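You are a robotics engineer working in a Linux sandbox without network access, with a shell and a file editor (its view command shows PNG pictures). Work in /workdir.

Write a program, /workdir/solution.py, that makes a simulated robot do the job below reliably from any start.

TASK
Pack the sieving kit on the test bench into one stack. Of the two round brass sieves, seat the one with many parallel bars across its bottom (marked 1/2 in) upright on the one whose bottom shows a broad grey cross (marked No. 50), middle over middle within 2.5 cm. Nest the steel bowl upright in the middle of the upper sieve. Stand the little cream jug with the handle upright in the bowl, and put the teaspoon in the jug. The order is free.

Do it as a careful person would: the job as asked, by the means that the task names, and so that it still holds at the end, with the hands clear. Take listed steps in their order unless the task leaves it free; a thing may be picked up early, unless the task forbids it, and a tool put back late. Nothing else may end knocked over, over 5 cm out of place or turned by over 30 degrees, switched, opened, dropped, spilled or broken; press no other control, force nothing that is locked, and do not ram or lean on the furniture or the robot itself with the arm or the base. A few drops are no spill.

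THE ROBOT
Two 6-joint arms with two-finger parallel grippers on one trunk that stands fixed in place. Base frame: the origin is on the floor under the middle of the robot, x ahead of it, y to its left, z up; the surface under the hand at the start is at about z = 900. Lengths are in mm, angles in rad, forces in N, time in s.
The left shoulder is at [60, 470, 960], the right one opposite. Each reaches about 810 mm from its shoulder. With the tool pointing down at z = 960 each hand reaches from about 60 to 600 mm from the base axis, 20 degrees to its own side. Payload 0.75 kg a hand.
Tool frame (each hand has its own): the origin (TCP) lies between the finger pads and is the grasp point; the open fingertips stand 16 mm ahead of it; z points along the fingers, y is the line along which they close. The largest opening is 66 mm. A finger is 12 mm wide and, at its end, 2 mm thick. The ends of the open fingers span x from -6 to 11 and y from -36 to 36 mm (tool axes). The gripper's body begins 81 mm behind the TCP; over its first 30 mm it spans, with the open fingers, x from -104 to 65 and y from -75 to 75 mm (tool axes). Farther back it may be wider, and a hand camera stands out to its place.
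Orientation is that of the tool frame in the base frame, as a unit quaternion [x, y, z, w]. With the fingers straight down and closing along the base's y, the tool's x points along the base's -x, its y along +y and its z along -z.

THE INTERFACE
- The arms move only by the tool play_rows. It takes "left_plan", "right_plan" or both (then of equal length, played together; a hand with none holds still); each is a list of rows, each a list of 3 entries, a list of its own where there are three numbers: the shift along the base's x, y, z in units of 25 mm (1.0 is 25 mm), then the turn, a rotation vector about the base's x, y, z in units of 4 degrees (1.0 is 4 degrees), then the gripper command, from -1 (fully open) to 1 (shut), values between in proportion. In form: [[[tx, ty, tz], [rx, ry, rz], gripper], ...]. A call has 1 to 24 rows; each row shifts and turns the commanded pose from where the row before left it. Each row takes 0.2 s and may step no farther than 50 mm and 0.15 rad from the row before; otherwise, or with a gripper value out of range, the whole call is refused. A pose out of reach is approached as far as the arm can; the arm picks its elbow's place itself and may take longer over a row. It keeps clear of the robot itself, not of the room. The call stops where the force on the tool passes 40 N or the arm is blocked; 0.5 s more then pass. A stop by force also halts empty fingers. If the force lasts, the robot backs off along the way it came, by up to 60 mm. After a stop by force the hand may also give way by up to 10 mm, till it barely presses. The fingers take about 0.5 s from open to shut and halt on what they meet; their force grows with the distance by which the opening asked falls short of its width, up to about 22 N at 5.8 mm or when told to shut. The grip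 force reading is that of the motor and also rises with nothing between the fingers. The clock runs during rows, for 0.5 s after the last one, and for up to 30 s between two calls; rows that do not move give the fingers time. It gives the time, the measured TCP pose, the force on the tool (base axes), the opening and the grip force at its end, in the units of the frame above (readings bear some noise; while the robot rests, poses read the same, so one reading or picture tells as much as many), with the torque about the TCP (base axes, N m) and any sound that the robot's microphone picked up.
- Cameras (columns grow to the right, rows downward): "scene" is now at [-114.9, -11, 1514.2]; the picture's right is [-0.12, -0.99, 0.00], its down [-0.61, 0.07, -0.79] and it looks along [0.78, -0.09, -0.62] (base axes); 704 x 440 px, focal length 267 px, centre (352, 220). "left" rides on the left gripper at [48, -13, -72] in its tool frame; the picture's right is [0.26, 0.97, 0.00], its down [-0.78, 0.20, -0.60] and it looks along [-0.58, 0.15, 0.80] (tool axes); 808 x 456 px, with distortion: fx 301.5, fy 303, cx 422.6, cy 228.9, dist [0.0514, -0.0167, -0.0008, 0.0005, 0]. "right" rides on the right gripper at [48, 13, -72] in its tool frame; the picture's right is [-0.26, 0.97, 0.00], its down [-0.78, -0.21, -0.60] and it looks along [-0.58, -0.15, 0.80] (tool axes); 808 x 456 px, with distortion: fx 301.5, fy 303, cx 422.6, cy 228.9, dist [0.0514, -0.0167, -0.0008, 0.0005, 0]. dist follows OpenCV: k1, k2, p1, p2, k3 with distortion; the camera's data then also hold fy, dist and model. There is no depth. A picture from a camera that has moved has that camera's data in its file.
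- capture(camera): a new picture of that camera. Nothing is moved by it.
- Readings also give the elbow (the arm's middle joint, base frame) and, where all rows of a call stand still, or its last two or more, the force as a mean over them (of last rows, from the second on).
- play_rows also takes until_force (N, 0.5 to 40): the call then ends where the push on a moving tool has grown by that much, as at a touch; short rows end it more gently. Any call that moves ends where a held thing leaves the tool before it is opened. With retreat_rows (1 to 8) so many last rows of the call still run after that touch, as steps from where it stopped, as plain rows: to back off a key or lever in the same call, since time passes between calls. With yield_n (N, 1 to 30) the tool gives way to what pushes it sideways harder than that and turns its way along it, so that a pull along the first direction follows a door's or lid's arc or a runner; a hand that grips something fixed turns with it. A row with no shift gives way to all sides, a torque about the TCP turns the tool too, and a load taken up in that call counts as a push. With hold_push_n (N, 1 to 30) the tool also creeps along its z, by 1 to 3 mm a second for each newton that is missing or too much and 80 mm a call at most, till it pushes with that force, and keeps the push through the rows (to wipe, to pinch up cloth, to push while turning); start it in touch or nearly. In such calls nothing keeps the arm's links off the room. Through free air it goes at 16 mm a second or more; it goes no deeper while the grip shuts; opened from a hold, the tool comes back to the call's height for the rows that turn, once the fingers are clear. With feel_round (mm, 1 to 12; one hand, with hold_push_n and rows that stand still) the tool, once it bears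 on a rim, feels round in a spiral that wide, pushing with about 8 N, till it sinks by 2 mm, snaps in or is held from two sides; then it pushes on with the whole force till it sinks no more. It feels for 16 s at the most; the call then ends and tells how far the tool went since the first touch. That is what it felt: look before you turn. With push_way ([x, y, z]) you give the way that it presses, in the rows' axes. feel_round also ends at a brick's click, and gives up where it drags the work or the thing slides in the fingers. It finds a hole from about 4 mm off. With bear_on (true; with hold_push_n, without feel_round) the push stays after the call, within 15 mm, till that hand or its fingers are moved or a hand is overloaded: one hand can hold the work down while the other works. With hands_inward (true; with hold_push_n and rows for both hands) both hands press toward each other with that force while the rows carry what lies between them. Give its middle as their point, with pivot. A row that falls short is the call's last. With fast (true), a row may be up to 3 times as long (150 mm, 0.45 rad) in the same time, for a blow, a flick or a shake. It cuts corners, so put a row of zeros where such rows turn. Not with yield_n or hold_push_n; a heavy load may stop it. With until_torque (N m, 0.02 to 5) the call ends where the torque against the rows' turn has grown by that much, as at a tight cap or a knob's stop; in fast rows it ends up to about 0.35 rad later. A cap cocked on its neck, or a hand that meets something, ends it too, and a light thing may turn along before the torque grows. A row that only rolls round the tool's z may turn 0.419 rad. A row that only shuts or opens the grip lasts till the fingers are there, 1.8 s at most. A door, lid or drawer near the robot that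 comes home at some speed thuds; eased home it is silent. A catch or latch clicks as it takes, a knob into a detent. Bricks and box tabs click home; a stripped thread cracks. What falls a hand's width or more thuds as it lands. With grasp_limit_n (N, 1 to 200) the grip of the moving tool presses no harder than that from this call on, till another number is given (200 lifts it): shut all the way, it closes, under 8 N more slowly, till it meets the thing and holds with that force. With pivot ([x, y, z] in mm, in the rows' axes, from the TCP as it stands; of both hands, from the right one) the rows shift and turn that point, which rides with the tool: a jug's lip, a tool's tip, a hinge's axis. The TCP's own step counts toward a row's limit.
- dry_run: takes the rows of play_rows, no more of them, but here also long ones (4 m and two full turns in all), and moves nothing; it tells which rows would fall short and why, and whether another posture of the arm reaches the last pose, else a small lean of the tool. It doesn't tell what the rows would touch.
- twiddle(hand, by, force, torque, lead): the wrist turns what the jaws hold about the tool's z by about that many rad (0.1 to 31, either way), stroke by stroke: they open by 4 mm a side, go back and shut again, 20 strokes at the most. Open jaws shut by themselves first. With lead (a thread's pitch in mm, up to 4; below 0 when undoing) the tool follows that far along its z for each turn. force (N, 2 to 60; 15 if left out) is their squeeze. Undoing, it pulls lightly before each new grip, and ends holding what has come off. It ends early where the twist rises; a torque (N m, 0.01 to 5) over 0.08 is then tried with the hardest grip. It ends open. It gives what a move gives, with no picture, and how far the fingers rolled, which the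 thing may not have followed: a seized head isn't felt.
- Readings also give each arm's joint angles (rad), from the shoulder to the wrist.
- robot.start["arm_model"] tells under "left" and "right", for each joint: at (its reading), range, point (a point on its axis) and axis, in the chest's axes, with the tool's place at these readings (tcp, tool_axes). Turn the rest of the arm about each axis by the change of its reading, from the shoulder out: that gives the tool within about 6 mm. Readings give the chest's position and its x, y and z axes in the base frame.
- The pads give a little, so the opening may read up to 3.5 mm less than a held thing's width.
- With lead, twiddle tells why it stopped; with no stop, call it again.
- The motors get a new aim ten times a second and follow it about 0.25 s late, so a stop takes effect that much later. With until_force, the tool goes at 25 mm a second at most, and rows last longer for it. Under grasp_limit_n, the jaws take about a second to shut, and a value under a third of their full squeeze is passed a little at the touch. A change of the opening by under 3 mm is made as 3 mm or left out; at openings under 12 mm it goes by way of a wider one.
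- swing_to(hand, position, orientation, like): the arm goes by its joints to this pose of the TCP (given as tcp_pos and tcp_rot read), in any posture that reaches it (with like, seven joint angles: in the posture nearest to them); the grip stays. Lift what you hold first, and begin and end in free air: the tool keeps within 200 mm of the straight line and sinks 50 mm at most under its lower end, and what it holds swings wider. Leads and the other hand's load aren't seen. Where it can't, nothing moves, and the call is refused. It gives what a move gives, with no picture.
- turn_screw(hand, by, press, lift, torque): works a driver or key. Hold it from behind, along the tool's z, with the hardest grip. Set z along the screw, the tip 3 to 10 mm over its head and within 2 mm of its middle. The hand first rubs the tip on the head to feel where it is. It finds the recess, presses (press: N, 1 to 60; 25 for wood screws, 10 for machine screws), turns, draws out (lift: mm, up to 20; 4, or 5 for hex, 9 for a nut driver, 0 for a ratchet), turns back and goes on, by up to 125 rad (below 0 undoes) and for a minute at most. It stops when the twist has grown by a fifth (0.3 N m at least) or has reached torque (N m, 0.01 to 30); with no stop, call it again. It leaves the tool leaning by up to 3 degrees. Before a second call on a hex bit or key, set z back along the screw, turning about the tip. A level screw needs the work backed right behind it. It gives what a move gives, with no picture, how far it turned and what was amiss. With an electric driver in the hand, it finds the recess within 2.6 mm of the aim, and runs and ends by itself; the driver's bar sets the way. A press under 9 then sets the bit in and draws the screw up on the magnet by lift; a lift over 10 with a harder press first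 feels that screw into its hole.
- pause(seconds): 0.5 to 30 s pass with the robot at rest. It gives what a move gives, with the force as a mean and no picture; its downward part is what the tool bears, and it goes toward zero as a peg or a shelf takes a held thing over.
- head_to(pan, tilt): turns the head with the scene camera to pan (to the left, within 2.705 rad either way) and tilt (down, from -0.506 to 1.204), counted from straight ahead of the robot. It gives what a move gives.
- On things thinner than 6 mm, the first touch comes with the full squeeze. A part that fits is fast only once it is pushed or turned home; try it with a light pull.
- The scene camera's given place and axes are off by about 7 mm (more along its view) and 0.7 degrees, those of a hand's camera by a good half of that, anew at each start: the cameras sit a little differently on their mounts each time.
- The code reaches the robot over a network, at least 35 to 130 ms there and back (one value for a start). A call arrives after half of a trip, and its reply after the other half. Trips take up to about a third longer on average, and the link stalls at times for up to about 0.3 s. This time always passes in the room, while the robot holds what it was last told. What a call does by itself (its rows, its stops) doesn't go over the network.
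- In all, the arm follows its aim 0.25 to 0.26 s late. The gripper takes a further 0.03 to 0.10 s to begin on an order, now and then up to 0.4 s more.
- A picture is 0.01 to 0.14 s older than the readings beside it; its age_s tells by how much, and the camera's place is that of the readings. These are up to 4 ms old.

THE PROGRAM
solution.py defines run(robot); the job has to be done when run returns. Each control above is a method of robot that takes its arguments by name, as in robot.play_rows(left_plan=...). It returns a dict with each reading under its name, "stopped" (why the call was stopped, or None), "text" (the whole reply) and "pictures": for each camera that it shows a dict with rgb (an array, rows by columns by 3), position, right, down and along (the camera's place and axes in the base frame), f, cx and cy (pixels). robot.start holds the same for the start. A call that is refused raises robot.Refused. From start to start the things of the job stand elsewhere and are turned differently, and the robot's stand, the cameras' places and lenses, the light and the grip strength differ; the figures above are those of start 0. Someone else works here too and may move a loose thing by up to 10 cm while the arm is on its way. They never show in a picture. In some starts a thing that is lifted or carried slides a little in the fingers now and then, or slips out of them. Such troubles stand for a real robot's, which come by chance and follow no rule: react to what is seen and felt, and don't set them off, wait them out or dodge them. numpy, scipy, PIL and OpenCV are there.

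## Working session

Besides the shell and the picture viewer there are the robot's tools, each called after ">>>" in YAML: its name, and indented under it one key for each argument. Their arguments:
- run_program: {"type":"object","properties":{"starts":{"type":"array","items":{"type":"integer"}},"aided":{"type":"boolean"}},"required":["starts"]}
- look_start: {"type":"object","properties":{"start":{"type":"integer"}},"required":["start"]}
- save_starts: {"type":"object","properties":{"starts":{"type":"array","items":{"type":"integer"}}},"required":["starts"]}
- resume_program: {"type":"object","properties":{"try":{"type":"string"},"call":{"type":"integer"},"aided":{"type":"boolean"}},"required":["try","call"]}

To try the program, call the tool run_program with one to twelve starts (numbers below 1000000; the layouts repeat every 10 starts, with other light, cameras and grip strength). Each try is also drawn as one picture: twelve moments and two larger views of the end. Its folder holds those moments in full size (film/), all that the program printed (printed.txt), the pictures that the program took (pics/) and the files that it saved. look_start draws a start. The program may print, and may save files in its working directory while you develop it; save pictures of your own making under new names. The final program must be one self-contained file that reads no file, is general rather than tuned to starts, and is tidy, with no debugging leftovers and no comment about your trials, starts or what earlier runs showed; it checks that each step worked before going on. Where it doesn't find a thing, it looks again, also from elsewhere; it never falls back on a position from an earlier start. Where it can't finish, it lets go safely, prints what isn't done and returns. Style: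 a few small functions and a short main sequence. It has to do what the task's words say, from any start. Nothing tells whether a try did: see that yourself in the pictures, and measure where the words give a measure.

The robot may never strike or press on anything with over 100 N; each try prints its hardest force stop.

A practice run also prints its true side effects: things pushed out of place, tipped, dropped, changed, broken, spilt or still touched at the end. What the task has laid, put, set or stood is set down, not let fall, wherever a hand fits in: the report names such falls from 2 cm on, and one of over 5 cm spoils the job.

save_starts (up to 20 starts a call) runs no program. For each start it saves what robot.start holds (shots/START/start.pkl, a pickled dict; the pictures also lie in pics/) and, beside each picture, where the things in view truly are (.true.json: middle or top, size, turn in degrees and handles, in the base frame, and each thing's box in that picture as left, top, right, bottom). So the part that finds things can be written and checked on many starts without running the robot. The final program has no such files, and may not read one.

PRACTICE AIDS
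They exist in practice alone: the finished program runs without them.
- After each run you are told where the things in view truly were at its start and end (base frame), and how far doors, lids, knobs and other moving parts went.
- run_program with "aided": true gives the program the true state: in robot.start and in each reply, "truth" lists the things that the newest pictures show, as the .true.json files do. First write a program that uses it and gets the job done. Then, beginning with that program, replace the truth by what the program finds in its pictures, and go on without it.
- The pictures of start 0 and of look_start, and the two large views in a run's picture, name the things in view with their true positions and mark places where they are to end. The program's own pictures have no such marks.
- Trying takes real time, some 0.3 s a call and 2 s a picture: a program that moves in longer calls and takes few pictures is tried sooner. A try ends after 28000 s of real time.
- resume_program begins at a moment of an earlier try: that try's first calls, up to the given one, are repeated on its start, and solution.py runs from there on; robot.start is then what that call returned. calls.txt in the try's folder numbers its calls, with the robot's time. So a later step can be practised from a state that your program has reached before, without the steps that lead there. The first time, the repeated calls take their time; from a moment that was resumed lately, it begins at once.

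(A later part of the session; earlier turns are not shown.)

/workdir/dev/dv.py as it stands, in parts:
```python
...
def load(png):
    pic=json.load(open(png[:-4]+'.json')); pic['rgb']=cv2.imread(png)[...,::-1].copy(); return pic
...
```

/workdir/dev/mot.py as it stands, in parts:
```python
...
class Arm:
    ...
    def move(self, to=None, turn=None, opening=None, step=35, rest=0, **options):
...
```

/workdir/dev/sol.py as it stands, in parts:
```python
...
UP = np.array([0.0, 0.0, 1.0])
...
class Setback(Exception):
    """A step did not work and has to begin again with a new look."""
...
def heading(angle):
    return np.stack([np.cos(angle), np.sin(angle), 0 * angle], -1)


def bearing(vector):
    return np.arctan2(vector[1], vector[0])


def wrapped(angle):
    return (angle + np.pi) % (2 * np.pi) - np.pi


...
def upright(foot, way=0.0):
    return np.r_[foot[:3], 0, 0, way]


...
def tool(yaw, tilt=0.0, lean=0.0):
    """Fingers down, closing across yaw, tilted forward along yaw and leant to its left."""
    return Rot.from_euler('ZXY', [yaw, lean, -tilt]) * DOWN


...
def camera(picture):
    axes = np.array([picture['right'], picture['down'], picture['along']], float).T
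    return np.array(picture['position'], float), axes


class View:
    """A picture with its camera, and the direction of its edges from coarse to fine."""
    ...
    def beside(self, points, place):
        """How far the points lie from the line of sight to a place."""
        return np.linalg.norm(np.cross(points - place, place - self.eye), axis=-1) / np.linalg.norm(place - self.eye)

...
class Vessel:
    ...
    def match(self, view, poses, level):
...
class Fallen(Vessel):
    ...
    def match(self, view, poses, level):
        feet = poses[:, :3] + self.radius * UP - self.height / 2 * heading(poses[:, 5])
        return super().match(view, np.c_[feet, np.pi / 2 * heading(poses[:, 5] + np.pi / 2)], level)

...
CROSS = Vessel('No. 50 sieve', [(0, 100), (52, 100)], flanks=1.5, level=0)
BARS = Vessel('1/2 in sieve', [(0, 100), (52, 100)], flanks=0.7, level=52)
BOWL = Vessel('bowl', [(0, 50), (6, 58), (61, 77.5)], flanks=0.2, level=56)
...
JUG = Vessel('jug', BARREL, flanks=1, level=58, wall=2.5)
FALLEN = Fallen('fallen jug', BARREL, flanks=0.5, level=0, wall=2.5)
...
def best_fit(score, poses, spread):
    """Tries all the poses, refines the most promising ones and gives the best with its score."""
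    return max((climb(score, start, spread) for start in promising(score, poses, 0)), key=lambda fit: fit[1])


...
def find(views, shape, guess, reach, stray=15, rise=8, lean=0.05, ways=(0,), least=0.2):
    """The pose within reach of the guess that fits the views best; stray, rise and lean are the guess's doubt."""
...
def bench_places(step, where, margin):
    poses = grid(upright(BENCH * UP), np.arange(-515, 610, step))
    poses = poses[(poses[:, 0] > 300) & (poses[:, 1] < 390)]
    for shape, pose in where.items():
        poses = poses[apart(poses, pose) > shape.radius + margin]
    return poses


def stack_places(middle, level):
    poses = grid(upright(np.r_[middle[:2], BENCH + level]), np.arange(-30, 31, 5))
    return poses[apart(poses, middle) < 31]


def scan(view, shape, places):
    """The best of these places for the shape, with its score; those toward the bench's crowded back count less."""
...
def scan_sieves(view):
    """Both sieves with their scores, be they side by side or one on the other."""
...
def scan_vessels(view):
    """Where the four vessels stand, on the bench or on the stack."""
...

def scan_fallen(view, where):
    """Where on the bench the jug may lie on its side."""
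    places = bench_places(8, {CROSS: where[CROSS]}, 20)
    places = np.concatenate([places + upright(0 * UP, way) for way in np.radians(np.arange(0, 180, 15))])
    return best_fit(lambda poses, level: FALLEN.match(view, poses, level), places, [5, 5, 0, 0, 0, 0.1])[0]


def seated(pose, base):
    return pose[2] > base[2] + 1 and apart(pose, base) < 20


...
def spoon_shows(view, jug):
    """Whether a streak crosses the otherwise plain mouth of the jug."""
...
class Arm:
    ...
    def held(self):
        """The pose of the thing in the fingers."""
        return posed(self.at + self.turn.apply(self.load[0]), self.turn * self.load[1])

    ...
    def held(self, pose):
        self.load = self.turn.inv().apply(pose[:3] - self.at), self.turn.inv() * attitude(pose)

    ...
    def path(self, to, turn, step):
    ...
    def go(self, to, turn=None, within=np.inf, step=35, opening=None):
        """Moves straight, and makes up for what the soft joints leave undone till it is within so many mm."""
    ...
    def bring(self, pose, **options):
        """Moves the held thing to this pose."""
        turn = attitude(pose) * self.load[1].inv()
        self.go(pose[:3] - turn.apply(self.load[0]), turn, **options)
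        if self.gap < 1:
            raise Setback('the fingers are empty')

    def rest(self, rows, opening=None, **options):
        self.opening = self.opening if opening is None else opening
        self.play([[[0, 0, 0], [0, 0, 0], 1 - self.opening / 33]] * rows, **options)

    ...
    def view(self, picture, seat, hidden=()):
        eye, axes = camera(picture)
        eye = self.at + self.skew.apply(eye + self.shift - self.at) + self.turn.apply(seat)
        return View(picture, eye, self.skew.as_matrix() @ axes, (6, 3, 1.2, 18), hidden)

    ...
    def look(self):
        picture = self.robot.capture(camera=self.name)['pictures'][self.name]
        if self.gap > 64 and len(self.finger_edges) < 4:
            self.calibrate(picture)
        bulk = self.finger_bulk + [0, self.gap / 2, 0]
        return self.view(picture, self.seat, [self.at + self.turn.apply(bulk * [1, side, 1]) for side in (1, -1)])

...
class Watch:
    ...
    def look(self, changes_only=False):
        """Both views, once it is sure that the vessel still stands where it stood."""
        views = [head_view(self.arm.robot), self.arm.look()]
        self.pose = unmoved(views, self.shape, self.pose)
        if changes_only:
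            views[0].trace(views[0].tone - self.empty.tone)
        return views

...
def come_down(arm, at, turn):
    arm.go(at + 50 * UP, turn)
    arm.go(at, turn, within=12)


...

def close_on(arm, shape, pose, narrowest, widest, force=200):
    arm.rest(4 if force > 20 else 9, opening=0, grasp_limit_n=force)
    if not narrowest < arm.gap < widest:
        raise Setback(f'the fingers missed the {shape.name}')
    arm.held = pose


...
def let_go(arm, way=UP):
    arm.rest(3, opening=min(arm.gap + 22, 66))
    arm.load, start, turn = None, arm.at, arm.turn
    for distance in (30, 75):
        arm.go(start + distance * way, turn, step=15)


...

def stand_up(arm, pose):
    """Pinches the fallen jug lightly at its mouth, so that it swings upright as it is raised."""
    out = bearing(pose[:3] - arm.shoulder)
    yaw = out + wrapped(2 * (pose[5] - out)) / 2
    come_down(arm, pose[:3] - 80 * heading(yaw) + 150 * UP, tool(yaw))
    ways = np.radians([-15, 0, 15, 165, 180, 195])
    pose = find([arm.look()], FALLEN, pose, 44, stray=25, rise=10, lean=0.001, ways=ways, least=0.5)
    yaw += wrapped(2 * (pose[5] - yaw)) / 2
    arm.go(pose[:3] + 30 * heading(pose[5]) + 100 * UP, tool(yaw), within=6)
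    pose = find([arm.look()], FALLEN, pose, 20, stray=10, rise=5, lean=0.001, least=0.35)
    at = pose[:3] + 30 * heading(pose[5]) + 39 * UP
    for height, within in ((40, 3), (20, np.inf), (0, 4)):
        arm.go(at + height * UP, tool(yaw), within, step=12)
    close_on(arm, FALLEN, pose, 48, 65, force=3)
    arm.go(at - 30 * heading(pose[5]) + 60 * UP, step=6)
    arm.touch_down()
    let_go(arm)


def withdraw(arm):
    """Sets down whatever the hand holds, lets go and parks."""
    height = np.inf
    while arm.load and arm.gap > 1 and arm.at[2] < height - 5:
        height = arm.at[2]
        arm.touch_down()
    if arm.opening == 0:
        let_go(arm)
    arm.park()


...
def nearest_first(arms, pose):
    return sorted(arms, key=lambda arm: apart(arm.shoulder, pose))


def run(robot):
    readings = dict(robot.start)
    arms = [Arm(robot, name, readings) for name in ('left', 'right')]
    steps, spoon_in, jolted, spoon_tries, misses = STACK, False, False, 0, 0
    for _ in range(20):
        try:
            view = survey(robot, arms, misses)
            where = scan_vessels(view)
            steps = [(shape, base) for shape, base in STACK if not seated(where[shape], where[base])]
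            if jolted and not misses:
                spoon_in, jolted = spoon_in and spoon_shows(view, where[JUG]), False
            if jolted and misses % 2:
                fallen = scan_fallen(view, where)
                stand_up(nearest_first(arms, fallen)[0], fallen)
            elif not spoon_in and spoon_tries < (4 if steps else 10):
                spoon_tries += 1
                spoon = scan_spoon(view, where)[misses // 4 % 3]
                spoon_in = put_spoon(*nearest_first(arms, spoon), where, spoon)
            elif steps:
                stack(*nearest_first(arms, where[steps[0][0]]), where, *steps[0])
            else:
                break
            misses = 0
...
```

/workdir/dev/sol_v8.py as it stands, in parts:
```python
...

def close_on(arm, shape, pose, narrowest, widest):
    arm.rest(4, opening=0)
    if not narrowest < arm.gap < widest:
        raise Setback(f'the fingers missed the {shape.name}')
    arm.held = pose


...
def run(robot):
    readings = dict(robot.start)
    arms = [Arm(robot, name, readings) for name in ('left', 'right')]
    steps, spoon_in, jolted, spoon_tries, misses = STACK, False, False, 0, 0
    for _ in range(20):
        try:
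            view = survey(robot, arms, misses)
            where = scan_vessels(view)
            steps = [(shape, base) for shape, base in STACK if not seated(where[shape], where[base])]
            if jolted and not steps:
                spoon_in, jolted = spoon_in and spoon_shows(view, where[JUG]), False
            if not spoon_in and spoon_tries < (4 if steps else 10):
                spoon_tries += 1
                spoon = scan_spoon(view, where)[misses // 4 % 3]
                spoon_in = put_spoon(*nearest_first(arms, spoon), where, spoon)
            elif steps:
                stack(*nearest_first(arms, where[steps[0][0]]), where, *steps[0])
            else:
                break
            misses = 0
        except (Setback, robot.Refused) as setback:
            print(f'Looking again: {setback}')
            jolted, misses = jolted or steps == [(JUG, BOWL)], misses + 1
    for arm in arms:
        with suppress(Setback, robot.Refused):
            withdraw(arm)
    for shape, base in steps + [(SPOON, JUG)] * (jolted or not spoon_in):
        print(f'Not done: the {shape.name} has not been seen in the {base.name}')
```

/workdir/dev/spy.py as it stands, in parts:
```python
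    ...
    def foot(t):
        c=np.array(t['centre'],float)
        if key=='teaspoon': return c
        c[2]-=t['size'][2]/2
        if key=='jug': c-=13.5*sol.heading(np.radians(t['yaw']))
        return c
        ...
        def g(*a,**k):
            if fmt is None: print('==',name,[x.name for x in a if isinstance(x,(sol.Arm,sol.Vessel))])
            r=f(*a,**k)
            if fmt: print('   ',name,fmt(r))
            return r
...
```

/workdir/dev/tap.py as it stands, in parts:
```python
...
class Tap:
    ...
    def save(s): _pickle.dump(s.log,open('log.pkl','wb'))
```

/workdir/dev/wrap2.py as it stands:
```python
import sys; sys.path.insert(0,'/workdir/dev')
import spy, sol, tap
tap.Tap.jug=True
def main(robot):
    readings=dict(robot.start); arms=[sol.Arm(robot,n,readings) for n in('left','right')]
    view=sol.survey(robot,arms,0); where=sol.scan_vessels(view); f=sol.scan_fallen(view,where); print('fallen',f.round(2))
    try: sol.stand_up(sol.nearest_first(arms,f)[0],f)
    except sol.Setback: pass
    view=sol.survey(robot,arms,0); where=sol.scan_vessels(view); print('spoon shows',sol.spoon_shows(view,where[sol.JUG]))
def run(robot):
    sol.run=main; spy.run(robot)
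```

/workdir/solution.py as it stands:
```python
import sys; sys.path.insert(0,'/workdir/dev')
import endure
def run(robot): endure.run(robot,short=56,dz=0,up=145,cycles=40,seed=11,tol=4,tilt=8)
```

```bash
cd /workdir; cat > dev/t40.py <<'E'
import sys,glob,pickle,numpy as np,cv2,json,time
sys.path.insert(0,'/workdir/dev'); import dv,sol
from sol import *
S=[('030_start201','217',(400,-194)),('030_start201','229',(400,-194)),('030_start202','167',(394,-231)),('030_start202','179',(394,-231)),('036_start202',None,(526,-314)),('040_start202',None,(427,-332)),('044_start202',None,(489,-296)),('045_start202',None,(456,-321)),('039_start202',None,(374,-264)),('026_start58',None,(428,-349)),('048_start202',None,(383,-450))]
S+=[(d.split('/')[1],None,None) for d in sorted(glob.glob('runs/029_*'))+['runs/030_start200','runs/030_start203','runs/030_start204','runs/030_start205','runs/046_start202','runs/047_start201']]
S+=[('030_start202','125',None),('030_start201','173',None)]
for d,n,p in S:
    fs=sorted(glob.glob(f'runs/{d}/pics/*_scene.png'))
    f=f'runs/{d}/pics/{n}_scene.png' if n else fs[-1]
    if f not in fs: f=min(fs,key=lambda g:abs(int(g.split('/')[-1][:3])-int(n)))
    pic=dv.load(f); v=sol.View(pic,*sol.camera(pic),(2,1.2,.7,8)); t=time.time()
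    places=np.concatenate([bench_places(8,{},0)+upright(0*UP,w) for w in np.radians(np.arange(0,180,15))])
    pose,q=best_fit(lambda poses,level: FALLEN.match(v,poses,level),places,[5,5,0,0,0,0.1])
    up=scan(v,JUG,stack_places(upright(pose),0))[1]
    try: wq=scan(v,JUG,bench_places(5,{s:f[0] for s,f in zip((CROSS,BARS),scan_sieves(v))},7))
    except Exception: wq=None
    print(d,f[-13:-10],p,'| fallen',pose[:2].round(),np.degrees(wrapped(pose[5])).round(),'%.2f upright there %.2f'%(q,up),'best upright',wq[0][:2],'%.2f'%wq[1],'%.1fs'%(time.time()-t))
E
python3 dev/t40.py
```

```text
030_start201 217 (400, -194) | fallen [ 389. -183.] 14.0 0.80 upright there 0.40 best upright [ 379. -171.] 0.40 1.4s
030_start201 229 (400, -194) | fallen [ 391. -182.] 15.0 0.82 upright there 0.38 best upright [ 383. -167.] 0.38 1.4s
030_start202 167 (394, -231) | fallen [ 402. -223.] 76.0 0.79 upright there 0.44 best upright [ 373. -223.] 0.44 1.4s
030_start202 179 (394, -231) | fallen [ 397. -222.] 78.0 0.74 upright there 0.43 best upright [ 371. -223.] 0.43 1.4s
036_start202 172 (526, -314) | fallen [563.  12.] 113.0 0.58 upright there 0.34 best upright [ 582. -300.] 0.36 1.4s
040_start202 172 (427, -332) | fallen [564.  15.] 115.0 0.56 upright there 0.34 best upright [ 416. -312.] 0.58 1.4s
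044_start202 386 (489, -296) | fallen [ 498. -287.] 74.0 0.61 upright there 0.33 best upright [ 455. -278.] 0.33 1.4s
045_start202 180 (456, -321) | fallen [ 454. -312.] 69.0 0.69 upright there 0.37 best upright [ 429. -307.] 0.37 1.4s
039_start202 201 (374, -264) | fallen [ 378. -254.] 75.0 0.60 upright there 0.27 best upright [ 349. -228.] 0.29 1.4s
026_start58 401 (428, -349) | fallen [ 427. -371.] 20.0 0.66 upright there 0.31 best upright [ 383. -358.] 0.34 1.4s
048_start202 196 (383, -450) | fallen [ 384. -439.] 75.0 0.74 upright there 0.46 best upright [ 357. -430.] 0.46 1.4s
029_start55 174 None | fallen [547. -16.] 8.0 0.60 upright there 0.49 best upright [539. -18.] 0.49 1.4s
029_start57 198 None | fallen [582.  61.] 102.0 0.60 upright there 0.54 best upright [597.  56.] 0.56 1.4s
029_start58 178 None | fallen [450. -37.] -11.0 0.55 upright there 0.64 best upright [491. -44.] 0.37 1.4s
029_start59 183 None | fallen [622.   0.] 36.0 0.54 upright there 0.59 best upright [586. -72.] 0.31 1.5s
029_start60 176 None | fallen [581.  29.] 9.0 0.53 upright there 0.47 best upright [574.  26.] 0.47 1.4s
029_start62 182 None | fallen [556. -18.] 11.0 0.57 upright there 0.48 best upright [551. -24.] 0.47 1.4s
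030_start200 194 None | fallen [596.  17.] 4.0 0.57 upright there 0.59 best upright [581.  17.] 0.59 1.4s
030_start203 178 None | fallen [480.  13.] -4.0 0.58 upright there 0.59 best upright [521.  15.] 0.35 1.4s
030_start204 218 None | fallen [618.  47.] 38.0 0.57 upright there 0.48 best upright [603.  36.] 0.48 1.4s
030_start205 201 None | fallen [508. -21.] -17.0 0.57 upright there 0.58 best upright [542. -25.] 0.52 1.4s
046_start202 193 None | fallen [564.  14.] 114.0 0.59 upright there 0.37 best upright [ 388. -250.] 0.70 1.4s
047_start201 245 None | fallen [544.  57.] 117.0 0.62 upright there 0.35 best upright [ 348. -242.] 0.78 1.4s
030_start202 126 None | fallen [ 398. -248.] 158.0 0.56 upright there 0.67 best upright [ 388. -243.] 0.67 1.4s
030_start201 175 None | fallen [ 376. -229.] 160.0 0.50 upright there 0.69 best upright [ 362. -223.] 0.68 1.4s
```

```bash
cd /workdir; python3 - <<'E'
s=open('dev/sol.py').read()
a=s.index('def scan_fallen'); b=s.index('def seated')
s=s[:a]+'''def scan_fallen(view, where):
    """Where the jug lies on its side, clear of the stack; None if a standing jug fits the picture as well."""
    places = bench_places(8, {}, 0)
    places = places[view.beside(places[:, :3] + FALLEN.radius * UP, where[BOWL][:3]) > 105]
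    places = np.concatenate([places + upright(0 * UP, way) for way in np.radians(np.arange(0, 180, 15))])
    pose, quality = best_fit(lambda poses, level: FALLEN.match(view, poses, level), places, [5, 5, 0, 0, 0, 0.1])
    return pose if quality > scan(view, JUG, where[JUG][None])[1] + 0.03 else None


'''+s[b:]
s=s.replace('''            if jolted and not misses:
                spoon_in, jolted = spoon_in and spoon_shows(view, where[JUG]), False
            if jolted and misses % 2:
                fallen = scan_fallen(view, where)
                stand_up(nearest_first(arms, fallen)[0], fallen)
''','''            if jolted and not steps:
                spoon_in, jolted = spoon_in and spoon_shows(view, where[JUG]), False
            fallen = scan_fallen(view, where) if jolted else None
            if fallen is not None:
                stand_up(nearest_first(arms, fallen)[0], fallen)
''')
open('dev/sol.py','w').write(s)
E
cat > dev/t40.py <<'E'
import sys,glob,pickle,numpy as np,cv2,json,time
sys.path.insert(0,'/workdir/dev'); import dv,sol
from sol import *
bf=sol.best_fit; L={}
def best_fit(*a): L['r']=bf(*a); return L['r']
sol.best_fit=best_fit
S=[('030_start201','217',(400,-194)),('030_start201','229',(400,-194)),('030_start202','167',(394,-231)),('030_start202','179',(394,-231)),('036_start202',None,(526,-314)),('040_start202',None,(427,-332)),('044_start202',None,(489,-296)),('045_start202',None,(456,-321)),('039_start202',None,(374,-264)),('026_start58',None,(428,-349)),('048_start202',None,(383,-450))]
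S+=[(d,None,None) for d in ['046_start202','047_start201']]
S+=[('030_start202','125',None),('030_start201','173',None)]
for d,n,p in S:
    fs=sorted(glob.glob(f'runs/{d}/pics/*_scene.png'))
    f=f'runs/{d}/pics/{n}_scene.png' if n else fs[-1]
    if f not in fs: f=min(fs,key=lambda g:abs(int(g.split('/')[-1][:3])-int(n)))
    pic=dv.load(f); v=sol.View(pic,*sol.camera(pic),(2,1.2,.7,8)); t=time.time()
    where=scan_vessels(v); r=scan_fallen(v,where); pose,q=L['r']
    print(d,f[-13:-10],p,'| fallen',r is not None,pose[:2].round(),np.degrees(wrapped(pose[5])).round(),'%.2f'%q,'upright',where[JUG][:3],'%.2f'%scan(v,JUG,where[JUG][None])[1])
E
python3 dev/t40.py; cp dev/wrap2.py solution.py
```

```text
030_start201 217 (400, -194) | fallen True [ 389. -183.] 14.0 0.80 upright [450.  25. 958.] 0.29
030_start201 229 (400, -194) | fallen True [ 391. -181.] 15.0 0.82 upright [451.  27. 958.] 0.30
030_start202 167 (394, -231) | fallen True [ 402. -223.] 76.0 0.79 upright [ 373. -223.  900.] 0.44
030_start202 179 (394, -231) | fallen True [ 397. -222.] 78.0 0.74 upright [ 371. -223.  900.] 0.43
036_start202 172 (526, -314) | fallen True [ 506. -301.] 82.0 0.46 upright [463. -12. 958.] 0.28
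040_start202 172 (427, -332) | fallen False [ 601. -298.] -9.0 0.55 upright [ 416. -312.  900.] 0.58
044_start202 386 (489, -296) | fallen True [ 498. -288.] 74.0 0.61 upright [463. -12. 958.] 0.31
045_start202 180 (456, -321) | fallen True [ 454. -312.] 68.0 0.70 upright [438. -48. 958.] 0.34
039_start202 201 (374, -264) | fallen True [ 378. -255.] 76.0 0.60 upright [463. -12. 958.] 0.30
026_start58 401 (428, -349) | fallen True [ 427. -371.] 20.0 0.66 upright [412. -29. 958.] 0.27
048_start202 196 (383, -450) | fallen True [ 384. -439.] 75.0 0.74 upright [ 357. -430.  900.] 0.46
046_start202 193 None | fallen True [ 396. -254.] -23.0 0.75 upright [ 388. -250.  900.] 0.70
047_start201 245 None | fallen False [ 358. -247.] 156.0 0.57 upright [ 348. -242.  900.] 0.78
030_start202 126 None | fallen False [ 398. -249.] 157.0 0.56 upright [ 388. -243.  900.] 0.67
030_start201 175 None | fallen False [ 376. -229.] 161.0 0.50 upright [ 362. -223.  900.] 0.68
```

>>> resume_program:
  try: "048_start202"
  call: 163
  aided: true

```text
start 202: the program ran to its end; ended at 246 s after 7 calls; force stops 0; side effects: creamer jug was dropped, not set down; creamer jug was let fall 12 cm into its place; picture: runs/049_start202/film.png
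truly, at the start (base frame, mm): test sieve middle [480.0, 210.0, 926.0], turned 0.0 degrees; test sieve middle [442.0, -18.0, 926.0], turned -85.0 degrees; weighing bowl middle [438.0, -396.0, 930.0], turned 172.0 degrees; creamer jug middle [394.0, -242.0, 937.0], turned 98.0 degrees; teaspoon middle [460.0, -165.0, 907.0], turned 0.0 degrees; pan of damp stone middle [460.0, 440.0, 952.0], turned -87.0 degrees; pan of damp stone middle [460.0, 440.0, 917.0], turned -90.0 degrees; tin of asphalt binder middle [460.0, 610.0, 927.0], turned 0.0 degrees; asphalt core middle [460.0, 720.0, 931.0], turned 0.0 degrees; sample cup middle [610.0, 440.0, 955.0], turned 0.0 degrees; sample oven power switch middle [556.0, 665.0, 957.0], turned to -12.0 degrees (shut -12.0, open 12.0); sample oven door middle [545.0, 773.0, 1137.0], turned to 0.0 degrees (shut 0.0, open 110.0); gauge plunger middle [705.0, -100.0, 1093.0], slid to -0.0 (shut 0.0, open 75.0)
truly, at the end (base frame, mm): test sieve middle [442.0, -22.0, 978.0], turned -28.0 degrees; test sieve middle [442.0, -18.0, 926.0], turned -85.0 degrees; weighing bowl middle [442.0, -16.0, 986.0], turned -147.0 degrees; creamer jug middle [447.0, -301.0, 937.0], turned 107.0 degrees; teaspoon middle [450.0, -297.0, 963.0], turned -105.0 degrees; pan of damp stone middle [460.0, 440.0, 952.0], turned -87.0 degrees; pan of damp stone middle [460.0, 440.0, 917.0], turned -90.0 degrees; tin of asphalt binder middle [460.0, 610.0, 927.0], turned 0.0 degrees; asphalt core middle [460.0, 720.0, 931.0], turned 0.0 degrees; sample oven power switch middle [556.0, 665.0, 957.0], turned to -12.0 degrees (shut -12.0, open 12.0); bench balance tare key middle [599.0, -455.0, 938.0], slid to -0.0 (shut 0.0, open 3.0); sample cup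 middle [610.0, 440.0, 955.0], turned 0.0 degrees; sample oven door middle [545.0, 773.0, 1137.0], turned to 0.0 degrees (shut 0.0, open 110.0)
truly, parts that move: sample oven power switch turns from -12 (shut) to 12 (open) degrees: -12 at the start, -12 to -12 on the way, -12 at the end; sample oven door turns from 0 (shut) to 110 (open) degrees: 0 at the start, 0 to 0 on the way, 0 at the end; gauge plunger slides from 0 (shut) to 75 (open) mm: -0 at the start, -0 to -0 on the way, -0 at the end; bench balance tare key slides from 0 (shut) to 3 (open) mm: -0 at the start, -0 to -0 on the way, -0 at the end; bags drawer slides from 0 (shut) to 368 (open) mm: 0 at the start, 0 to 0 on the way, 0 at the end; hot plate dial turns from 0 (shut) to 140 (open) degrees: 0 at the start, 0 to 0 on the way, 0 at the end
AttributeError: 'NoneType' object has no attribute 'round'
```

```bash
cd /workdir; cat > dev/tip.py <<'E'
"""dev: the real program, but the first lift of the jug ends with the jug tipped"""
import numpy as np, spy, sol, tap
tap.Tap.jug=True
def run(robot,move=(30,0,40),way=0,lean=50,rounds=99):
    ps=sol.put_spoon; lf=sol.lift; sv=sol.survey; st=dict(done=False,n=0)
    class End(Exception): pass
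    def lift(arm,h):
        if st['done'] or arm.gap<45: return lf(arm,h)
        st['done']=True; print('TIP'); sol.put_spoon=st['ps']
        p=arm.held.copy(); p[2]+=move[2]; arm.bring(p); p[:2]+=move[:2]
        p[3:5]=np.radians(lean)*sol.heading(np.radians(way+90))[:2]; arm.bring(p); arm.rest(5,opening=66); arm.go(arm.at+[0,0,80],opening=0); arm.rest(3)
        raise sol.Setback('tipped')
    def survey(*a):
        st['n']+=st['done']
        if st['n']>rounds: sv(*a); raise End
        return sv(*a)
    sol.lift=lift; sol.survey=survey
    pt=spy.patch
    def patch(): pt(); st['ps']=sol.put_spoon
    spy.patch=patch
    spy.run(robot)
E
cat > /tmp/tip.sh <<'E'
#!/bin/bash
cat > /workdir/solution.py <<F
import sys; sys.path.insert(0,'/workdir/dev')
import tip
def run(robot): tip.run(robot,$1)
F
E
chmod +x /tmp/tip.sh; /tmp/tip.sh "move=(20,-40,40),way=-20,lean=50,rounds=1"
```

```text
(no output)
```

>>> resume_program:
  try: "030_start202"
  call: 124
  aided: true

```text
start 202: the program ran to its end; ended at 247 s after 54 calls; force stops 0; side effects: none; picture: runs/050_start202/film.png
truly, at the start (base frame, mm): test sieve middle [480.0, 210.0, 926.0], turned 0.0 degrees; test sieve middle [442.0, -18.0, 926.0], turned -85.0 degrees; weighing bowl middle [438.0, -396.0, 930.0], turned 172.0 degrees; creamer jug middle [394.0, -242.0, 937.0], turned 98.0 degrees; teaspoon middle [460.0, -165.0, 907.0], turned 0.0 degrees; pan of damp stone middle [460.0, 440.0, 952.0], turned -87.0 degrees; pan of damp stone middle [460.0, 440.0, 917.0], turned -90.0 degrees; tin of asphalt binder middle [460.0, 610.0, 927.0], turned 0.0 degrees; asphalt core middle [460.0, 720.0, 931.0], turned 0.0 degrees; sample cup middle [610.0, 440.0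, 955.0], turned 0.0 degrees; sample oven power switch middle [556.0, 665.0, 957.0], turned to -12.0 degrees (shut -12.0, open 12.0); sample oven door middle [545.0, 773.0, 1137.0], turned to 0.0 degrees (shut 0.0, open 110.0); gauge plunger middle [705.0, -100.0, 1093.0], slid to -0.0 (shut 0.0, open 75.0)
truly, at the end (base frame, mm): test sieve middle [442.0, -22.0, 978.0], turned -28.0 degrees; test sieve middle [442.0, -18.0, 926.0], turned -85.0 degrees; weighing bowl middle [442.0, -16.0, 986.0], turned -147.0 degrees; creamer jug middle [392.0, -272.0, 937.0], turned 117.0 degrees; teaspoon middle [387.0, -292.0, 963.0], turned 41.0 degrees; pan of damp stone middle [460.0, 440.0, 952.0], turned -87.0 degrees; pan of damp stone middle [460.0, 440.0, 917.0], turned -90.0 degrees; tin of asphalt binder middle [460.0, 610.0, 927.0], turned 0.0 degrees; asphalt core middle [460.0, 720.0, 931.0], turned 0.0 degrees; bench balance tare key middle [599.0, -455.0, 938.0], slid to -0.0 (shut 0.0, open 3.0); sample oven power switch middle [556.0, 665.0, 957.0], turned to -12.0 degrees (shut -12.0, open 12.0); sample oven door middle [545.0, 773.0, 1137.0], turned to 0.0 degrees (shut 0.0, open 110.0); sample cup middle [610.0, 440.0, 955.0], turned 0.0 degrees
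truly, parts that move: sample oven power switch turns from -12 (shut) to 12 (open) degrees: -12 at the start, -12 to -12 on the way, -12 at the end; sample oven door turns from 0 (shut) to 110 (open) degrees: 0 at the start, 0 to 0 on the way, 0 at the end; gauge plunger slides from 0 (shut) to 75 (open) mm: -0 at the start, -0 to -0 on the way, -0 at the end; hot plate dial turns from 0 (shut) to 140 (open) degrees: 0 at the start, 0 to 0 on the way, 0 at the end; bags drawer slides from 0 (shut) to 368 (open) mm: 0 at the start, 0 to 0 on the way, 0 at the end; bench balance tare key slides from 0 (shut) to 3 (open) mm: -0 at the start, -0 to -0 on the way, -0 at the end
tip.run.<locals>.End
['#20 ng left the tool; the commanded pose is now the measured one', '#44 ng left the tool; the commanded pose is now the measured one']
```

```bash
cd /workdir; d=$(ls -d runs/* | tail -1); sed -n '/TIP/,$p' $d/notes.txt | grep -v '\.scan' | cut -c1-190
```

```text
TIP
 #19 r d [ 0  0 40] at [ 389 -261  950] F [  0   2 -11] gap 60.9   ([391, -241, 957], 3) ([408, -245, 982], 55)
 #20 r d [ 47 -48   9] at [ 435 -304  974] F [-2 -1  1] gap 0.0 the held thing left the tool; the commanded pose is now the   ([410, -241, 925], 86) ([428, -195, 910], 5)
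!! SETBACK ('stopped in row 7 (right hand): the held thing left the tool; the commanded pose is now the measured one',)
Looking again: stopped in row 7 (right hand): the held thing left the tool; the commanded pose is now the measured one
== survey []
 #21 l d [-11 255  31] at [ 248  471 1162] F [ -8   0 -11] gap 66.0  
== let_go ['right']
 #22 r d [0 0 0] at [ 435 -304  974] F [-5  0  0] gap 22.1  
 #23 r d [ 0  0 30] at [ 434 -305  992] F [ 0  1 -9] gap 22.1  
 #24 r d [ 1  1 58] at [ 438 -304 1049] F [ 0  1 -7] gap 22.1  
 #25 r d [ 0  0 41] at [ 440 -304 1089] F [ 1  1 -8] gap 22.1  
 #26 r d [-190 -166   71] at [ 251 -470 1175] F [ 2 -2 -9] gap 65.6  
    scan ['s28'] No. 50 sieve q0.38 [436 -11 900]  lean [0 0 0] ERR [-6  7  0] true [442 -18 900] tilt 0 yaw -85.0
    scan ['s28'] 1/2 in sieve q0.57 [432 -13 952]  lean [0 0 0] ERR [-10   9   0] true [442 -22 952] tilt 0 yaw -28.0
    scan ['s28'] jug q0.30 [466 -12 958]  lean [ 0  0 40] ERR [ 44 236  70] true [ 422 -248  888] tilt 86 yaw 150.0
    scan ['s28'] bowl q0.72 [433  -9 956]  lean [0 0 0] ERR [-9  7  0] true [442 -16 956] tilt 0 yaw -147.0
== stand_up ['right']
 #29 r d [123 166 -75] at [ 365 -310 1103] F [-12  -7  -9] gap 65.6  
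 #30 r d [  9   6 -53] at [ 377 -301 1055] F [ 1 -1  6] gap 65.6  
    find ['r31'] fallen jug q0.72 [ 429 -258  904] d[ 13 -21   4] lean [ 0  0 57] ERR [  8 -10  16] true [ 422 -248  888] tilt 86 yaw 150.0
 #32 r d [ 69  68 -51] at [ 442 -233  998] F [-15 -10  -5] gap 65.6  
 #33 r d [3 1 6] at [ 446 -230 1003] F [-17 -11  -6] gap 65.6  
    find ['r34'] fallen jug q0.42 [ 421 -252  906] d[-8  6  2] lean [ 0  0 59] ERR [ 0 -5 18] true [ 422 -248  888] tilt 86 yaw 150.0
 #35 r d [-10   4 -19] at [ 440 -226  983] F [9 4 5] gap 65.6  
 #36 r d [-3  0  2] at [ 438 -226  981] F [12  7  3] gap 65.6  
 #37 r d [-1 -1  3] at [ 437 -227  977] F [19 12  4] gap 65.6  
 #38 r d [0 0 8] at [ 436 -227  981] F [ 4  3 -6] gap 65.6  
 #39 r d [  1   0 -17] at [ 437 -226  971] F [16 10  3] gap 65.6  
 #40 r d [  0   0 -27] at [ 435 -227  951] F [10  7  5] gap 65.6  
 #41 r d [ 2  1 -6] at [ 434 -227  948] F [-14  -9  -4] gap 65.6  
 #42 r d [ 3  0 -4] at [ 436 -226  944] F [-17 -10  -3] gap 65.6  
 #43 r d [0 0 0] at [ 437 -226  944] F [-14  -7   0] gap 60.9   ([412, -243, 925], 86) ([431, -197, 910], 9)
 #44 r d [-16 -26  61] at [ 423 -251  989] F [7 4 4] gap 46.9 the held thing left the tool; the commanded pose is now the   ([392, -270, 937], 0) ([389, -291, 963], 124)
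!! SETBACK ('stopped in row 12 (right hand): the held thing left the tool; the commanded pose is now the measured one',)
Looking again: stopped in row 12 (right hand): the held thing left the tool; the commanded pose is now the measured one
== survey []
 #45 r PUSH 3.4s [0 0 0] at [ 423 -250  955] F [1 2 6] gap 0.0   ([392, -270, 937], 0) ([387, -291, 963], 125)
== let_go ['right']
 #46 r d [0 0 0] at [ 423 -250  954] F [-3 -2  3] gap 22.1  
 #47 r d [ 0  0 30] at [ 421 -251  972] F [-7 -4 -6] gap 22.1  
 #48 r d [ 2  1 57] at [ 426 -248 1020] F [ 0  1 -9] gap 22.1  
 #49 r d [ 0  0 70] at [ 425 -249 1106] F [-18 -10 -11] gap 22.1  
 #50 r d [-175 -221   54] at [ 256 -470 1163] F [10  0  8] gap 66.0  
Traceback (most recent call last):
  File "/workdir/dev/spy.py", line 78, in run
  File "/workdir/dev/sol.py", line 844, in run
  File "/workdir/dev/spy.py", line 58, in g
  File "/workdir/dev/tip.py", line 15, in survey
tip.run.<locals>.End
```

```bash
cd /workdir; d=runs/050_start202; ls $d/pics | tr '\n' ' '; python3 - <<'E'
import pickle
L=pickle.load(open('/workdir/runs/050_start202/log.pkl','rb'))
for i in (42,43,44,45):
    k,kw,r=L[i]; print(i,r['time'],r['right_finger_gap'],r['right_grasp_force'],len(kw.get('right_plan',[])),r['stopped'])
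E
```

```text
150_scene.json 150_scene.png 151_left.json 151_left.png 152_right.json 152_right.png 154_scene.json 154_scene.png 156_scene.json 156_scene.png 158_scene.json 158_scene.png 159_left.json 159_left.png 162_scene.json 162_scene.png 163_right.json 163_right.png 165_right.json 165_right.png 182_scene.json 182_scene.png 185_right.json 185_right.png 188_right.json 188_right.png 208_scene.json 208_scene.png 42 228.9 65.6 0.0 1 None
43 231.7 60.9 3.2 9 None
44 235.2 46.9 0.1 12 stopped in row 12 (right hand): the held thing left the tool; the commanded pose is now the measured one
45 238.6 0.0 5.3 14 None
```

```bash
cd /workdir; d=runs/050_start202; python3 - <<'E'
from PIL import Image
d='/workdir/runs/050_start202/'
ims=[Image.open(d+'v031r.jpg').crop((150,60,700,456)),Image.open(d+'v034r.jpg').crop((150,60,700,456))]
M=Image.new('RGB',(1100,396)); [M.paste(i,(550*k,0)) for k,i in enumerate(ims)]; M.save('/tmp/m.png')
E
```

```text
(no output)
```

View /tmp/m.png

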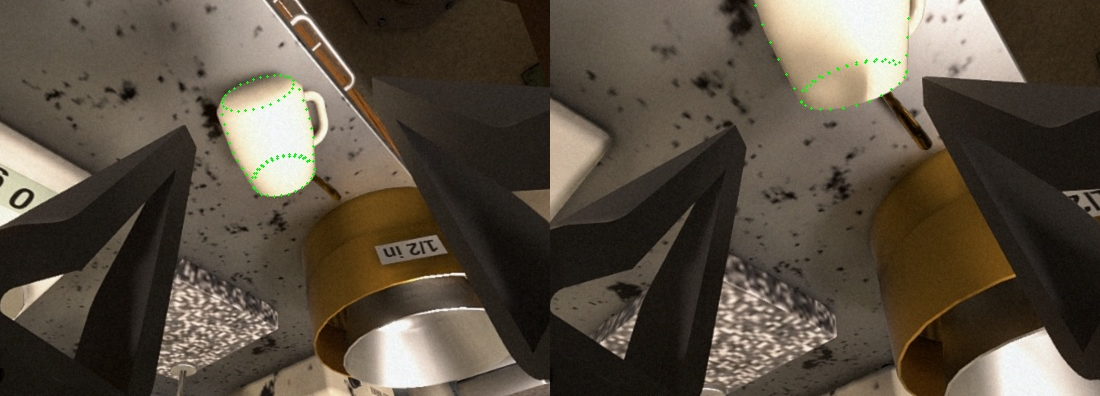

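```bash
cd /workdir; python3 - <<'E'
s=open('dev/sol.py').read()
a=s.index('def stand_up'); b=s.index('def withdraw')
s=s[:a]+'''def stand_up(arm, pose):
    """Pinches the fallen jug lightly at its mouth and swings it up over the edge of its foot."""
    out = bearing(pose[:3] - arm.shoulder)
    yaw = out + wrapped(2 * (pose[5] - out)) / 2
    come_down(arm, pose[:3] - 80 * heading(yaw) + 150 * UP, tool(yaw))
    ways = np.radians([-15, 0, 15, 165, 180, 195])
    pose = find([arm.look()], FALLEN, pose, 44, stray=25, rise=10, lean=0.001, ways=ways, least=0.45)
    turn, mouth = tool(yaw + wrapped(2 * (pose[5] - yaw)) / 2), heading(pose[5])
    arm.go(pose[:3] + 28 * mouth + 110 * UP, turn, within=6)
    pose = find([arm.look()], FALLEN, pose, 20, stray=10, rise=5, lean=0.001, least=0.3)
    for height, within in ((75, 3), (55, np.inf), (34, 5)):
        arm.go(pose[:3] + 28 * mouth + height * UP, turn, within, step=12)
    arm.rest(9, opening=0, grasp_limit_n=4)
    for angle in np.radians([50, 75, 95, 110]):
        arm.go(pose[:3] + (72 * np.cos(angle) - 38) * mouth + (72 * np.sin(angle) + 3) * UP, turn, step=8)
    let_go(arm)


'''+s[b:]
s=s.replace('''def close_on(arm, shape, pose, narrowest, widest, force=200):
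    arm.rest(4 if force > 20 else 9, opening=0, grasp_limit_n=force)
''','''def close_on(arm, shape, pose, narrowest, widest):
    arm.rest(4, opening=0, grasp_limit_n=200)
''')
open('dev/sol.py','w').write(s)
E
/tmp/tip.sh "move=(20,-40,40),way=-20,lean=50"
```

```text
(no output)
```

>>> resume_program:
  try: "030_start202"
  call: 124
  aided: true

```text
start 202: the program ran to its end; ended at 418 s after 182 calls; force stops 2, the hardest at 40 N; side effects: none; picture: runs/051_start202/film.png
truly, at the start (base frame, mm): test sieve middle [480.0, 210.0, 926.0], turned 0.0 degrees; test sieve middle [442.0, -18.0, 926.0], turned -85.0 degrees; weighing bowl middle [438.0, -396.0, 930.0], turned 172.0 degrees; creamer jug middle [394.0, -242.0, 937.0], turned 98.0 degrees; teaspoon middle [460.0, -165.0, 907.0], turned 0.0 degrees; pan of damp stone middle [460.0, 440.0, 952.0], turned -87.0 degrees; pan of damp stone middle [460.0, 440.0, 917.0], turned -90.0 degrees; tin of asphalt binder middle [460.0, 610.0, 927.0], turned 0.0 degrees; asphalt core middle [460.0, 720.0, 931.0], turned 0.0 degrees; sample cup middle [610.0, 440.0, 955.0], turned 0.0 degrees; sample oven power switch middle [556.0, 665.0, 957.0], turned to -12.0 degrees (shut -12.0, open 12.0); sample oven door middle [545.0, 773.0, 1137.0], turned to 0.0 degrees (shut 0.0, open 110.0); gauge plunger middle [705.0, -100.0, 1093.0], slid to -0.0 (shut 0.0, open 75.0)
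truly, at the end (base frame, mm): test sieve middle [442.0, -21.0, 978.0], turned -28.0 degrees; test sieve middle [442.0, -18.0, 926.0], turned -85.0 degrees; weighing bowl middle [439.0, -21.0, 986.0], turned -146.0 degrees; creamer jug middle [436.0, -12.0, 997.0], turned 89.0 degrees; teaspoon middle [450.0, -30.0, 1023.0], turned 142.0 degrees; pan of damp stone middle [460.0, 440.0, 952.0], turned -87.0 degrees; pan of damp stone middle [460.0, 440.0, 917.0], turned -90.0 degrees; tin of asphalt binder middle [460.0, 610.0, 927.0], turned 0.0 degrees; asphalt core middle [460.0, 720.0, 931.0], turned 0.0 degrees; sample oven power switch middle [556.0, 665.0, 957.0], turned to -12.0 degrees (shut -12.0, open 12.0); sample cup middle [610.0, 440.0, 955.0], turned 0.0 degrees; sample oven door middle [545.0, 773.0, 1137.0], turned to 0.0 degrees (shut 0.0, open 110.0); bench balance tare key middle [599.0, -455.0, 938.0], slid to -0.0 (shut 0.0, open 3.0)
truly, parts that move: sample oven power switch turns from -12 (shut) to 12 (open) degrees: -12 at the start, -12 to -12 on the way, -12 at the end; sample oven door turns from 0 (shut) to 110 (open) degrees: 0 at the start, 0 to 0 on the way, 0 at the end; gauge plunger slides from 0 (shut) to 75 (open) mm: -0 at the start, -0 to -0 on the way, -0 at the end; bench balance tare key slides from 0 (shut) to 3 (open) mm: -0 at the start, -0 to -0 on the way, -0 at the end; hot plate dial turns from 0 (shut) to 140 (open) degrees: 0 at the start, 0 to 0 on the way, 0 at the end; bags drawer slides from 0 (shut) to 368 (open) mm: 0 at the start, 0 to 0 on the way, 0 at the end
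['#25 tipped', '#47 ng left the tool; the commanded pose is now the measured one', '#63 the jug is not to be seen', '#82  after the stop); the commanded pose is now the measured one', '#102  after the stop); the commanded pose is now the measured one', '#124 the fingers missed the jug', '#137 the fallen jug is not to be seen']
```

```bash
cd /workdir; cat > /tmp/n.sh <<'E'
#!/bin/bash
d=${1:-$(ls -d /workdir/runs/* | tail -1)}
sed -n '/TIP/,$p' $d/notes.txt | grep -E '^==|SETBACK|fallen|scan .* jug|scan_spoon|stands|\)$|Not done|Error|plan' | grep -v -E 'let_go|survey' | sed -E 's/ lean \[[^]]*\]//; s/F \[[^]]*\]//; s/the commanded pose is now.{0,20}//; s/ +/ /g' | cut -c1-150
E
chmod +x /tmp/n.sh; /tmp/n.sh
```

```text
 #21 r d [ 0 0 40] at [ 388 -262 949] gap 60.9 ([391, -242, 957], 3) ([408, -246, 981], 55)
 #22 r d [ 46 -47 9] at [ 435 -307 971] gap 60.9 ([445, -289, 981], 48) ([484, -314, 981], 33)
 #24 r d [ 0 0 80] at [ 441 -306 1038] gap 0.0 ([422, -246, 925], 86) ([438, -206, 909], 17)
 #25 r d [0 0 0] at [ 441 -306 1039] gap 0.0 ([422, -246, 925], 86) ([438, -206, 909], 17)
!! SETBACK ('tipped',)
 scan ['s32'] jug q0.31 [466 -11 958] ERR [ 31 240 70] true [ 435 -251 888] tilt 86 yaw 160.0
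== stand_up ['right']
 find ['r35'] fallen jug q0.70 [ 444 -256 896] d[ 16 -16 -4] ERR [10 -5 9] true [ 435 -251 888] tilt 86 yaw 160.0
 find ['r38'] fallen jug q0.33 [ 433 -255 904] d[-11 0 8] ERR [-1 -5 17] true [ 435 -251 888] tilt 86 yaw 160.0
 #45 r d [0 0 0] at [ 443 -229 935] gap 60.2 ([423, -246, 925], 86) ([438, -206, 909], 17)
 #46 r d [ -6 -18 27] at [ 439 -244 946] gap 60.5 ([420, -258, 933], 71) ([438, -216, 928], 13)
 #47 r d [-13 -29 31] at [ 426 -272 982] gap 42.8 the held thing left the tool; 938], 0) ([425, -308, 964], 60)
!! SETBACK ('stopped in row 6 (right hand): the held thing left the tool; 
 scan ['s54'] jug q0.72 [ 404 -283 900] ERR [-11 13 0] true [ 415 -296 900] tilt 0 yaw 106.0
== stack ['right', 'left', 'jug', 'bowl']
 plan ((-1, 0, 32), array([30., 70., 50.]))
!! SETBACK ('the jug is not to be seen',)
 scan ['s68'] jug q0.71 [ 380 -243 900] ERR [-8 13 0] true [ 388 -256 900] tilt 0 yaw 111.0
== stack ['right', 'left', 'jug', 'bowl']
 plan ((-1, 0, 32), array([30., 70., 50.]))
!! SETBACK ('stopped in row 2 (right hand): the force on the tool passed its limit at 40 N (the readings are from after the stop); 
 scan ['s87'] jug q0.74 [ 391 -236 900] ERR [-6 11 0] true [ 397 -247 900] tilt 0 yaw 103.0
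== stack ['right', 'left', 'jug', 'bowl']
 plan ((-1, 0, 32), array([30., 70., 50.]))
!! SETBACK ('stopped in row 2 (right hand): the force on the tool passed its limit at 40 N (the readings are from after the stop); 
 scan ['s107'] jug q0.72 [ 395 -225 900] ERR [-11 11 0] true [ 406 -236 900] tilt 0 yaw 97.0
== stack ['right', 'left', 'jug', 'bowl']
 plan ((-1, 0, 32), array([30., 60., 50.]))
 #124 r d [0 0 0] at [ 399 -244 915] gap 0.0 ([423, -188, 950], 28) ([412, -221, 960], 30)
!! SETBACK ('the fingers missed the jug',)
 scan ['s132'] jug q0.70 [ 428 -174 900] ERR [-6 10 0] true [ 434 -184 900] tilt 0 yaw 95.0
== stand_up ['right']
 find ['r135'] fallen jug q0.61 [ 456 -210 893] d[ 20 -33 -7] ERR [ 22 -25 -6] true [ 434 -184 900] tilt 0 yaw 95.0
!! SETBACK ('the fallen jug is not to be seen',)
 find ['r137'] fallen jug q0.25 [ 448 -200 892] d[-8 9 -1] ERR [ 9 -8 -14] true [ 439 -192 906] tilt 13 yaw 99.0
Looking again: the fallen jug is not to be seen
 scan ['s141'] jug q0.70 [ 430 -176 900] ERR [-3 10 0] true [ 433 -186 900] tilt 0 yaw 99.0
== stack ['right', 'left', 'jug', 'bowl']
 plan ((-1, 0, 39), array([35., 70., 50.]))
 #159 r d [0 0 0] at [ 421 -176 936] gap 61.2 ([423, -157, 938], 0) ([437, -177, 964], 60)
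 #160 r d [ 0 0 145] at [ 426 -172 1062] gap 61.2 ([425, -151, 1064], 2) ([441, -171, 1090], 59)
 #161 r d [-6 -3 20] at [ 422 -175 1082] gap 61.2 ([421, -154, 1085], 1) ([435, -174, 1110], 59)
 #162 r d [ 1 162 0] at [ 418 -17 1098] gap 60.9 ([421, 5, 1099], 5) ([428, -19, 1125], 62)
 #165 r d [ 16 -10 -47] at [ 436 -21 1037] gap 60.9 ([440, 0, 1040], 4) ([448, -25, 1065], 58)
 #166 r d [ -2 -6 -14] at [ 434 -26 1016] gap 60.9 ([439, -6, 1019], 3) ([447, -32, 1044], 57)
 #169 r d [ 0 0 -11] at [ 434 -28 1007] gap 60.9 ([439, -8, 1011], 3) ([446, -33, 1035], 57)
 #170 r PUSH 3.3s [0 0 0] at [434 -28 997] gap 60.9 ([439, -9, 1000], 1) ([446, -35, 1025], 57)
 scan ['s180'] jug q0.52 [428 -18 958] ERR [-8 7 -2] true [436 -25 960] tilt 0 yaw 89.0
```

```bash
cd /workdir; cat dev/t37.py | head -30; grep -h -E "^    scan .*(jug|bowl) q.* 95[68]\]" runs/0[12]*/notes.txt runs/030*/notes.txt | sed -E 's/.*\] (jug|bowl) (q[0-9.]+).*/\1 \2/' | sort | uniq -c | awk '{printf "%s %s x%s; ",$2,$3,$1}'; echo; grep -h -E "^    scan .*jug q.* 900\] " runs/0[12]*/notes.txt runs/030*/notes.txt | sed -E 's/.*\] (jug|bowl) (q[0-9.]+).*/\2/' | sort | uniq -c | awk '{printf "%s x%s; ",$2,$1}'
```

```text
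import sys,pickle,numpy as np
sys.path.insert(0,'/workdir/dev'); import dv,sol
C=pickle.load(open('/tmp/mouths.pkl','rb'))
from collections import Counter
R=Counter((bool(raw[2]>940),bool(lab),bool(sol.spoon_shows(dv.view(d,f),raw))) for d,f,jug,lab,raw in C if raw[2]>940 or not lab)
print('(stack,label,says)',sorted(R.items()))
bowl q0.40 x1; bowl q0.41 x1; bowl q0.49 x1; bowl q0.50 x1; bowl q0.51 x1; bowl q0.54 x1; bowl q0.56 x1; bowl q0.58 x6; bowl q0.59 x2; bowl q0.60 x4; bowl q0.61 x1; bowl q0.62 x2; bowl q0.63 x4; bowl q0.64 x3; bowl q0.65 x3; bowl q0.66 x4; bowl q0.67 x3; bowl q0.68 x3; bowl q0.69 x3; bowl q0.70 x8; bowl q0.71 x15; bowl q0.72 x10; bowl q0.73 x9; bowl q0.74 x9; bowl q0.75 x7; bowl q0.76 x11; bowl q0.77 x9; bowl q0.78 x11; bowl q0.79 x2; bowl q0.80 x2; bowl q0.81 x3; jug q0.20 x3; jug q0.21 x3; jug q0.22 x4; jug q0.23 x4; jug q0.24 x3; jug q0.25 x3; jug q0.26 x4; jug q0.27 x6; jug q0.28 x3; jug q0.45 x1; jug q0.49 x1; jug q0.52 x1; jug q0.54 x4; jug q0.55 x3; jug q0.56 x1; jug q0.57 x2; jug q0.58 x1; jug q0.59 x3; jug q0.60 x2; jug q0.61 x3; jug q0.62 x1; jug q0.63 x2; jug q0.64 x2; jug q0.67 x1; jug q0.68 x1; 
q0.33 x1; q0.34 x7; q0.35 x2; q0.37 x2; q0.51 x1; q0.65 x2; q0.66 x3; q0.67 x3; q0.68 x2; q0.69 x10; q0.70 x9; q0.71 x7; q0.72 x16; q0.73 x14; q0.74 x26; q0.75 x20; q0.76 x12; q0.77 x20; q0.78 x26; q0.79 x10; q0.80 x8; q0.81 x6; q0.82 x7; grep: runs/030*/notes.txt: No such file or directory
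grep: runs/030*/notes.txt: No such file or directory
```

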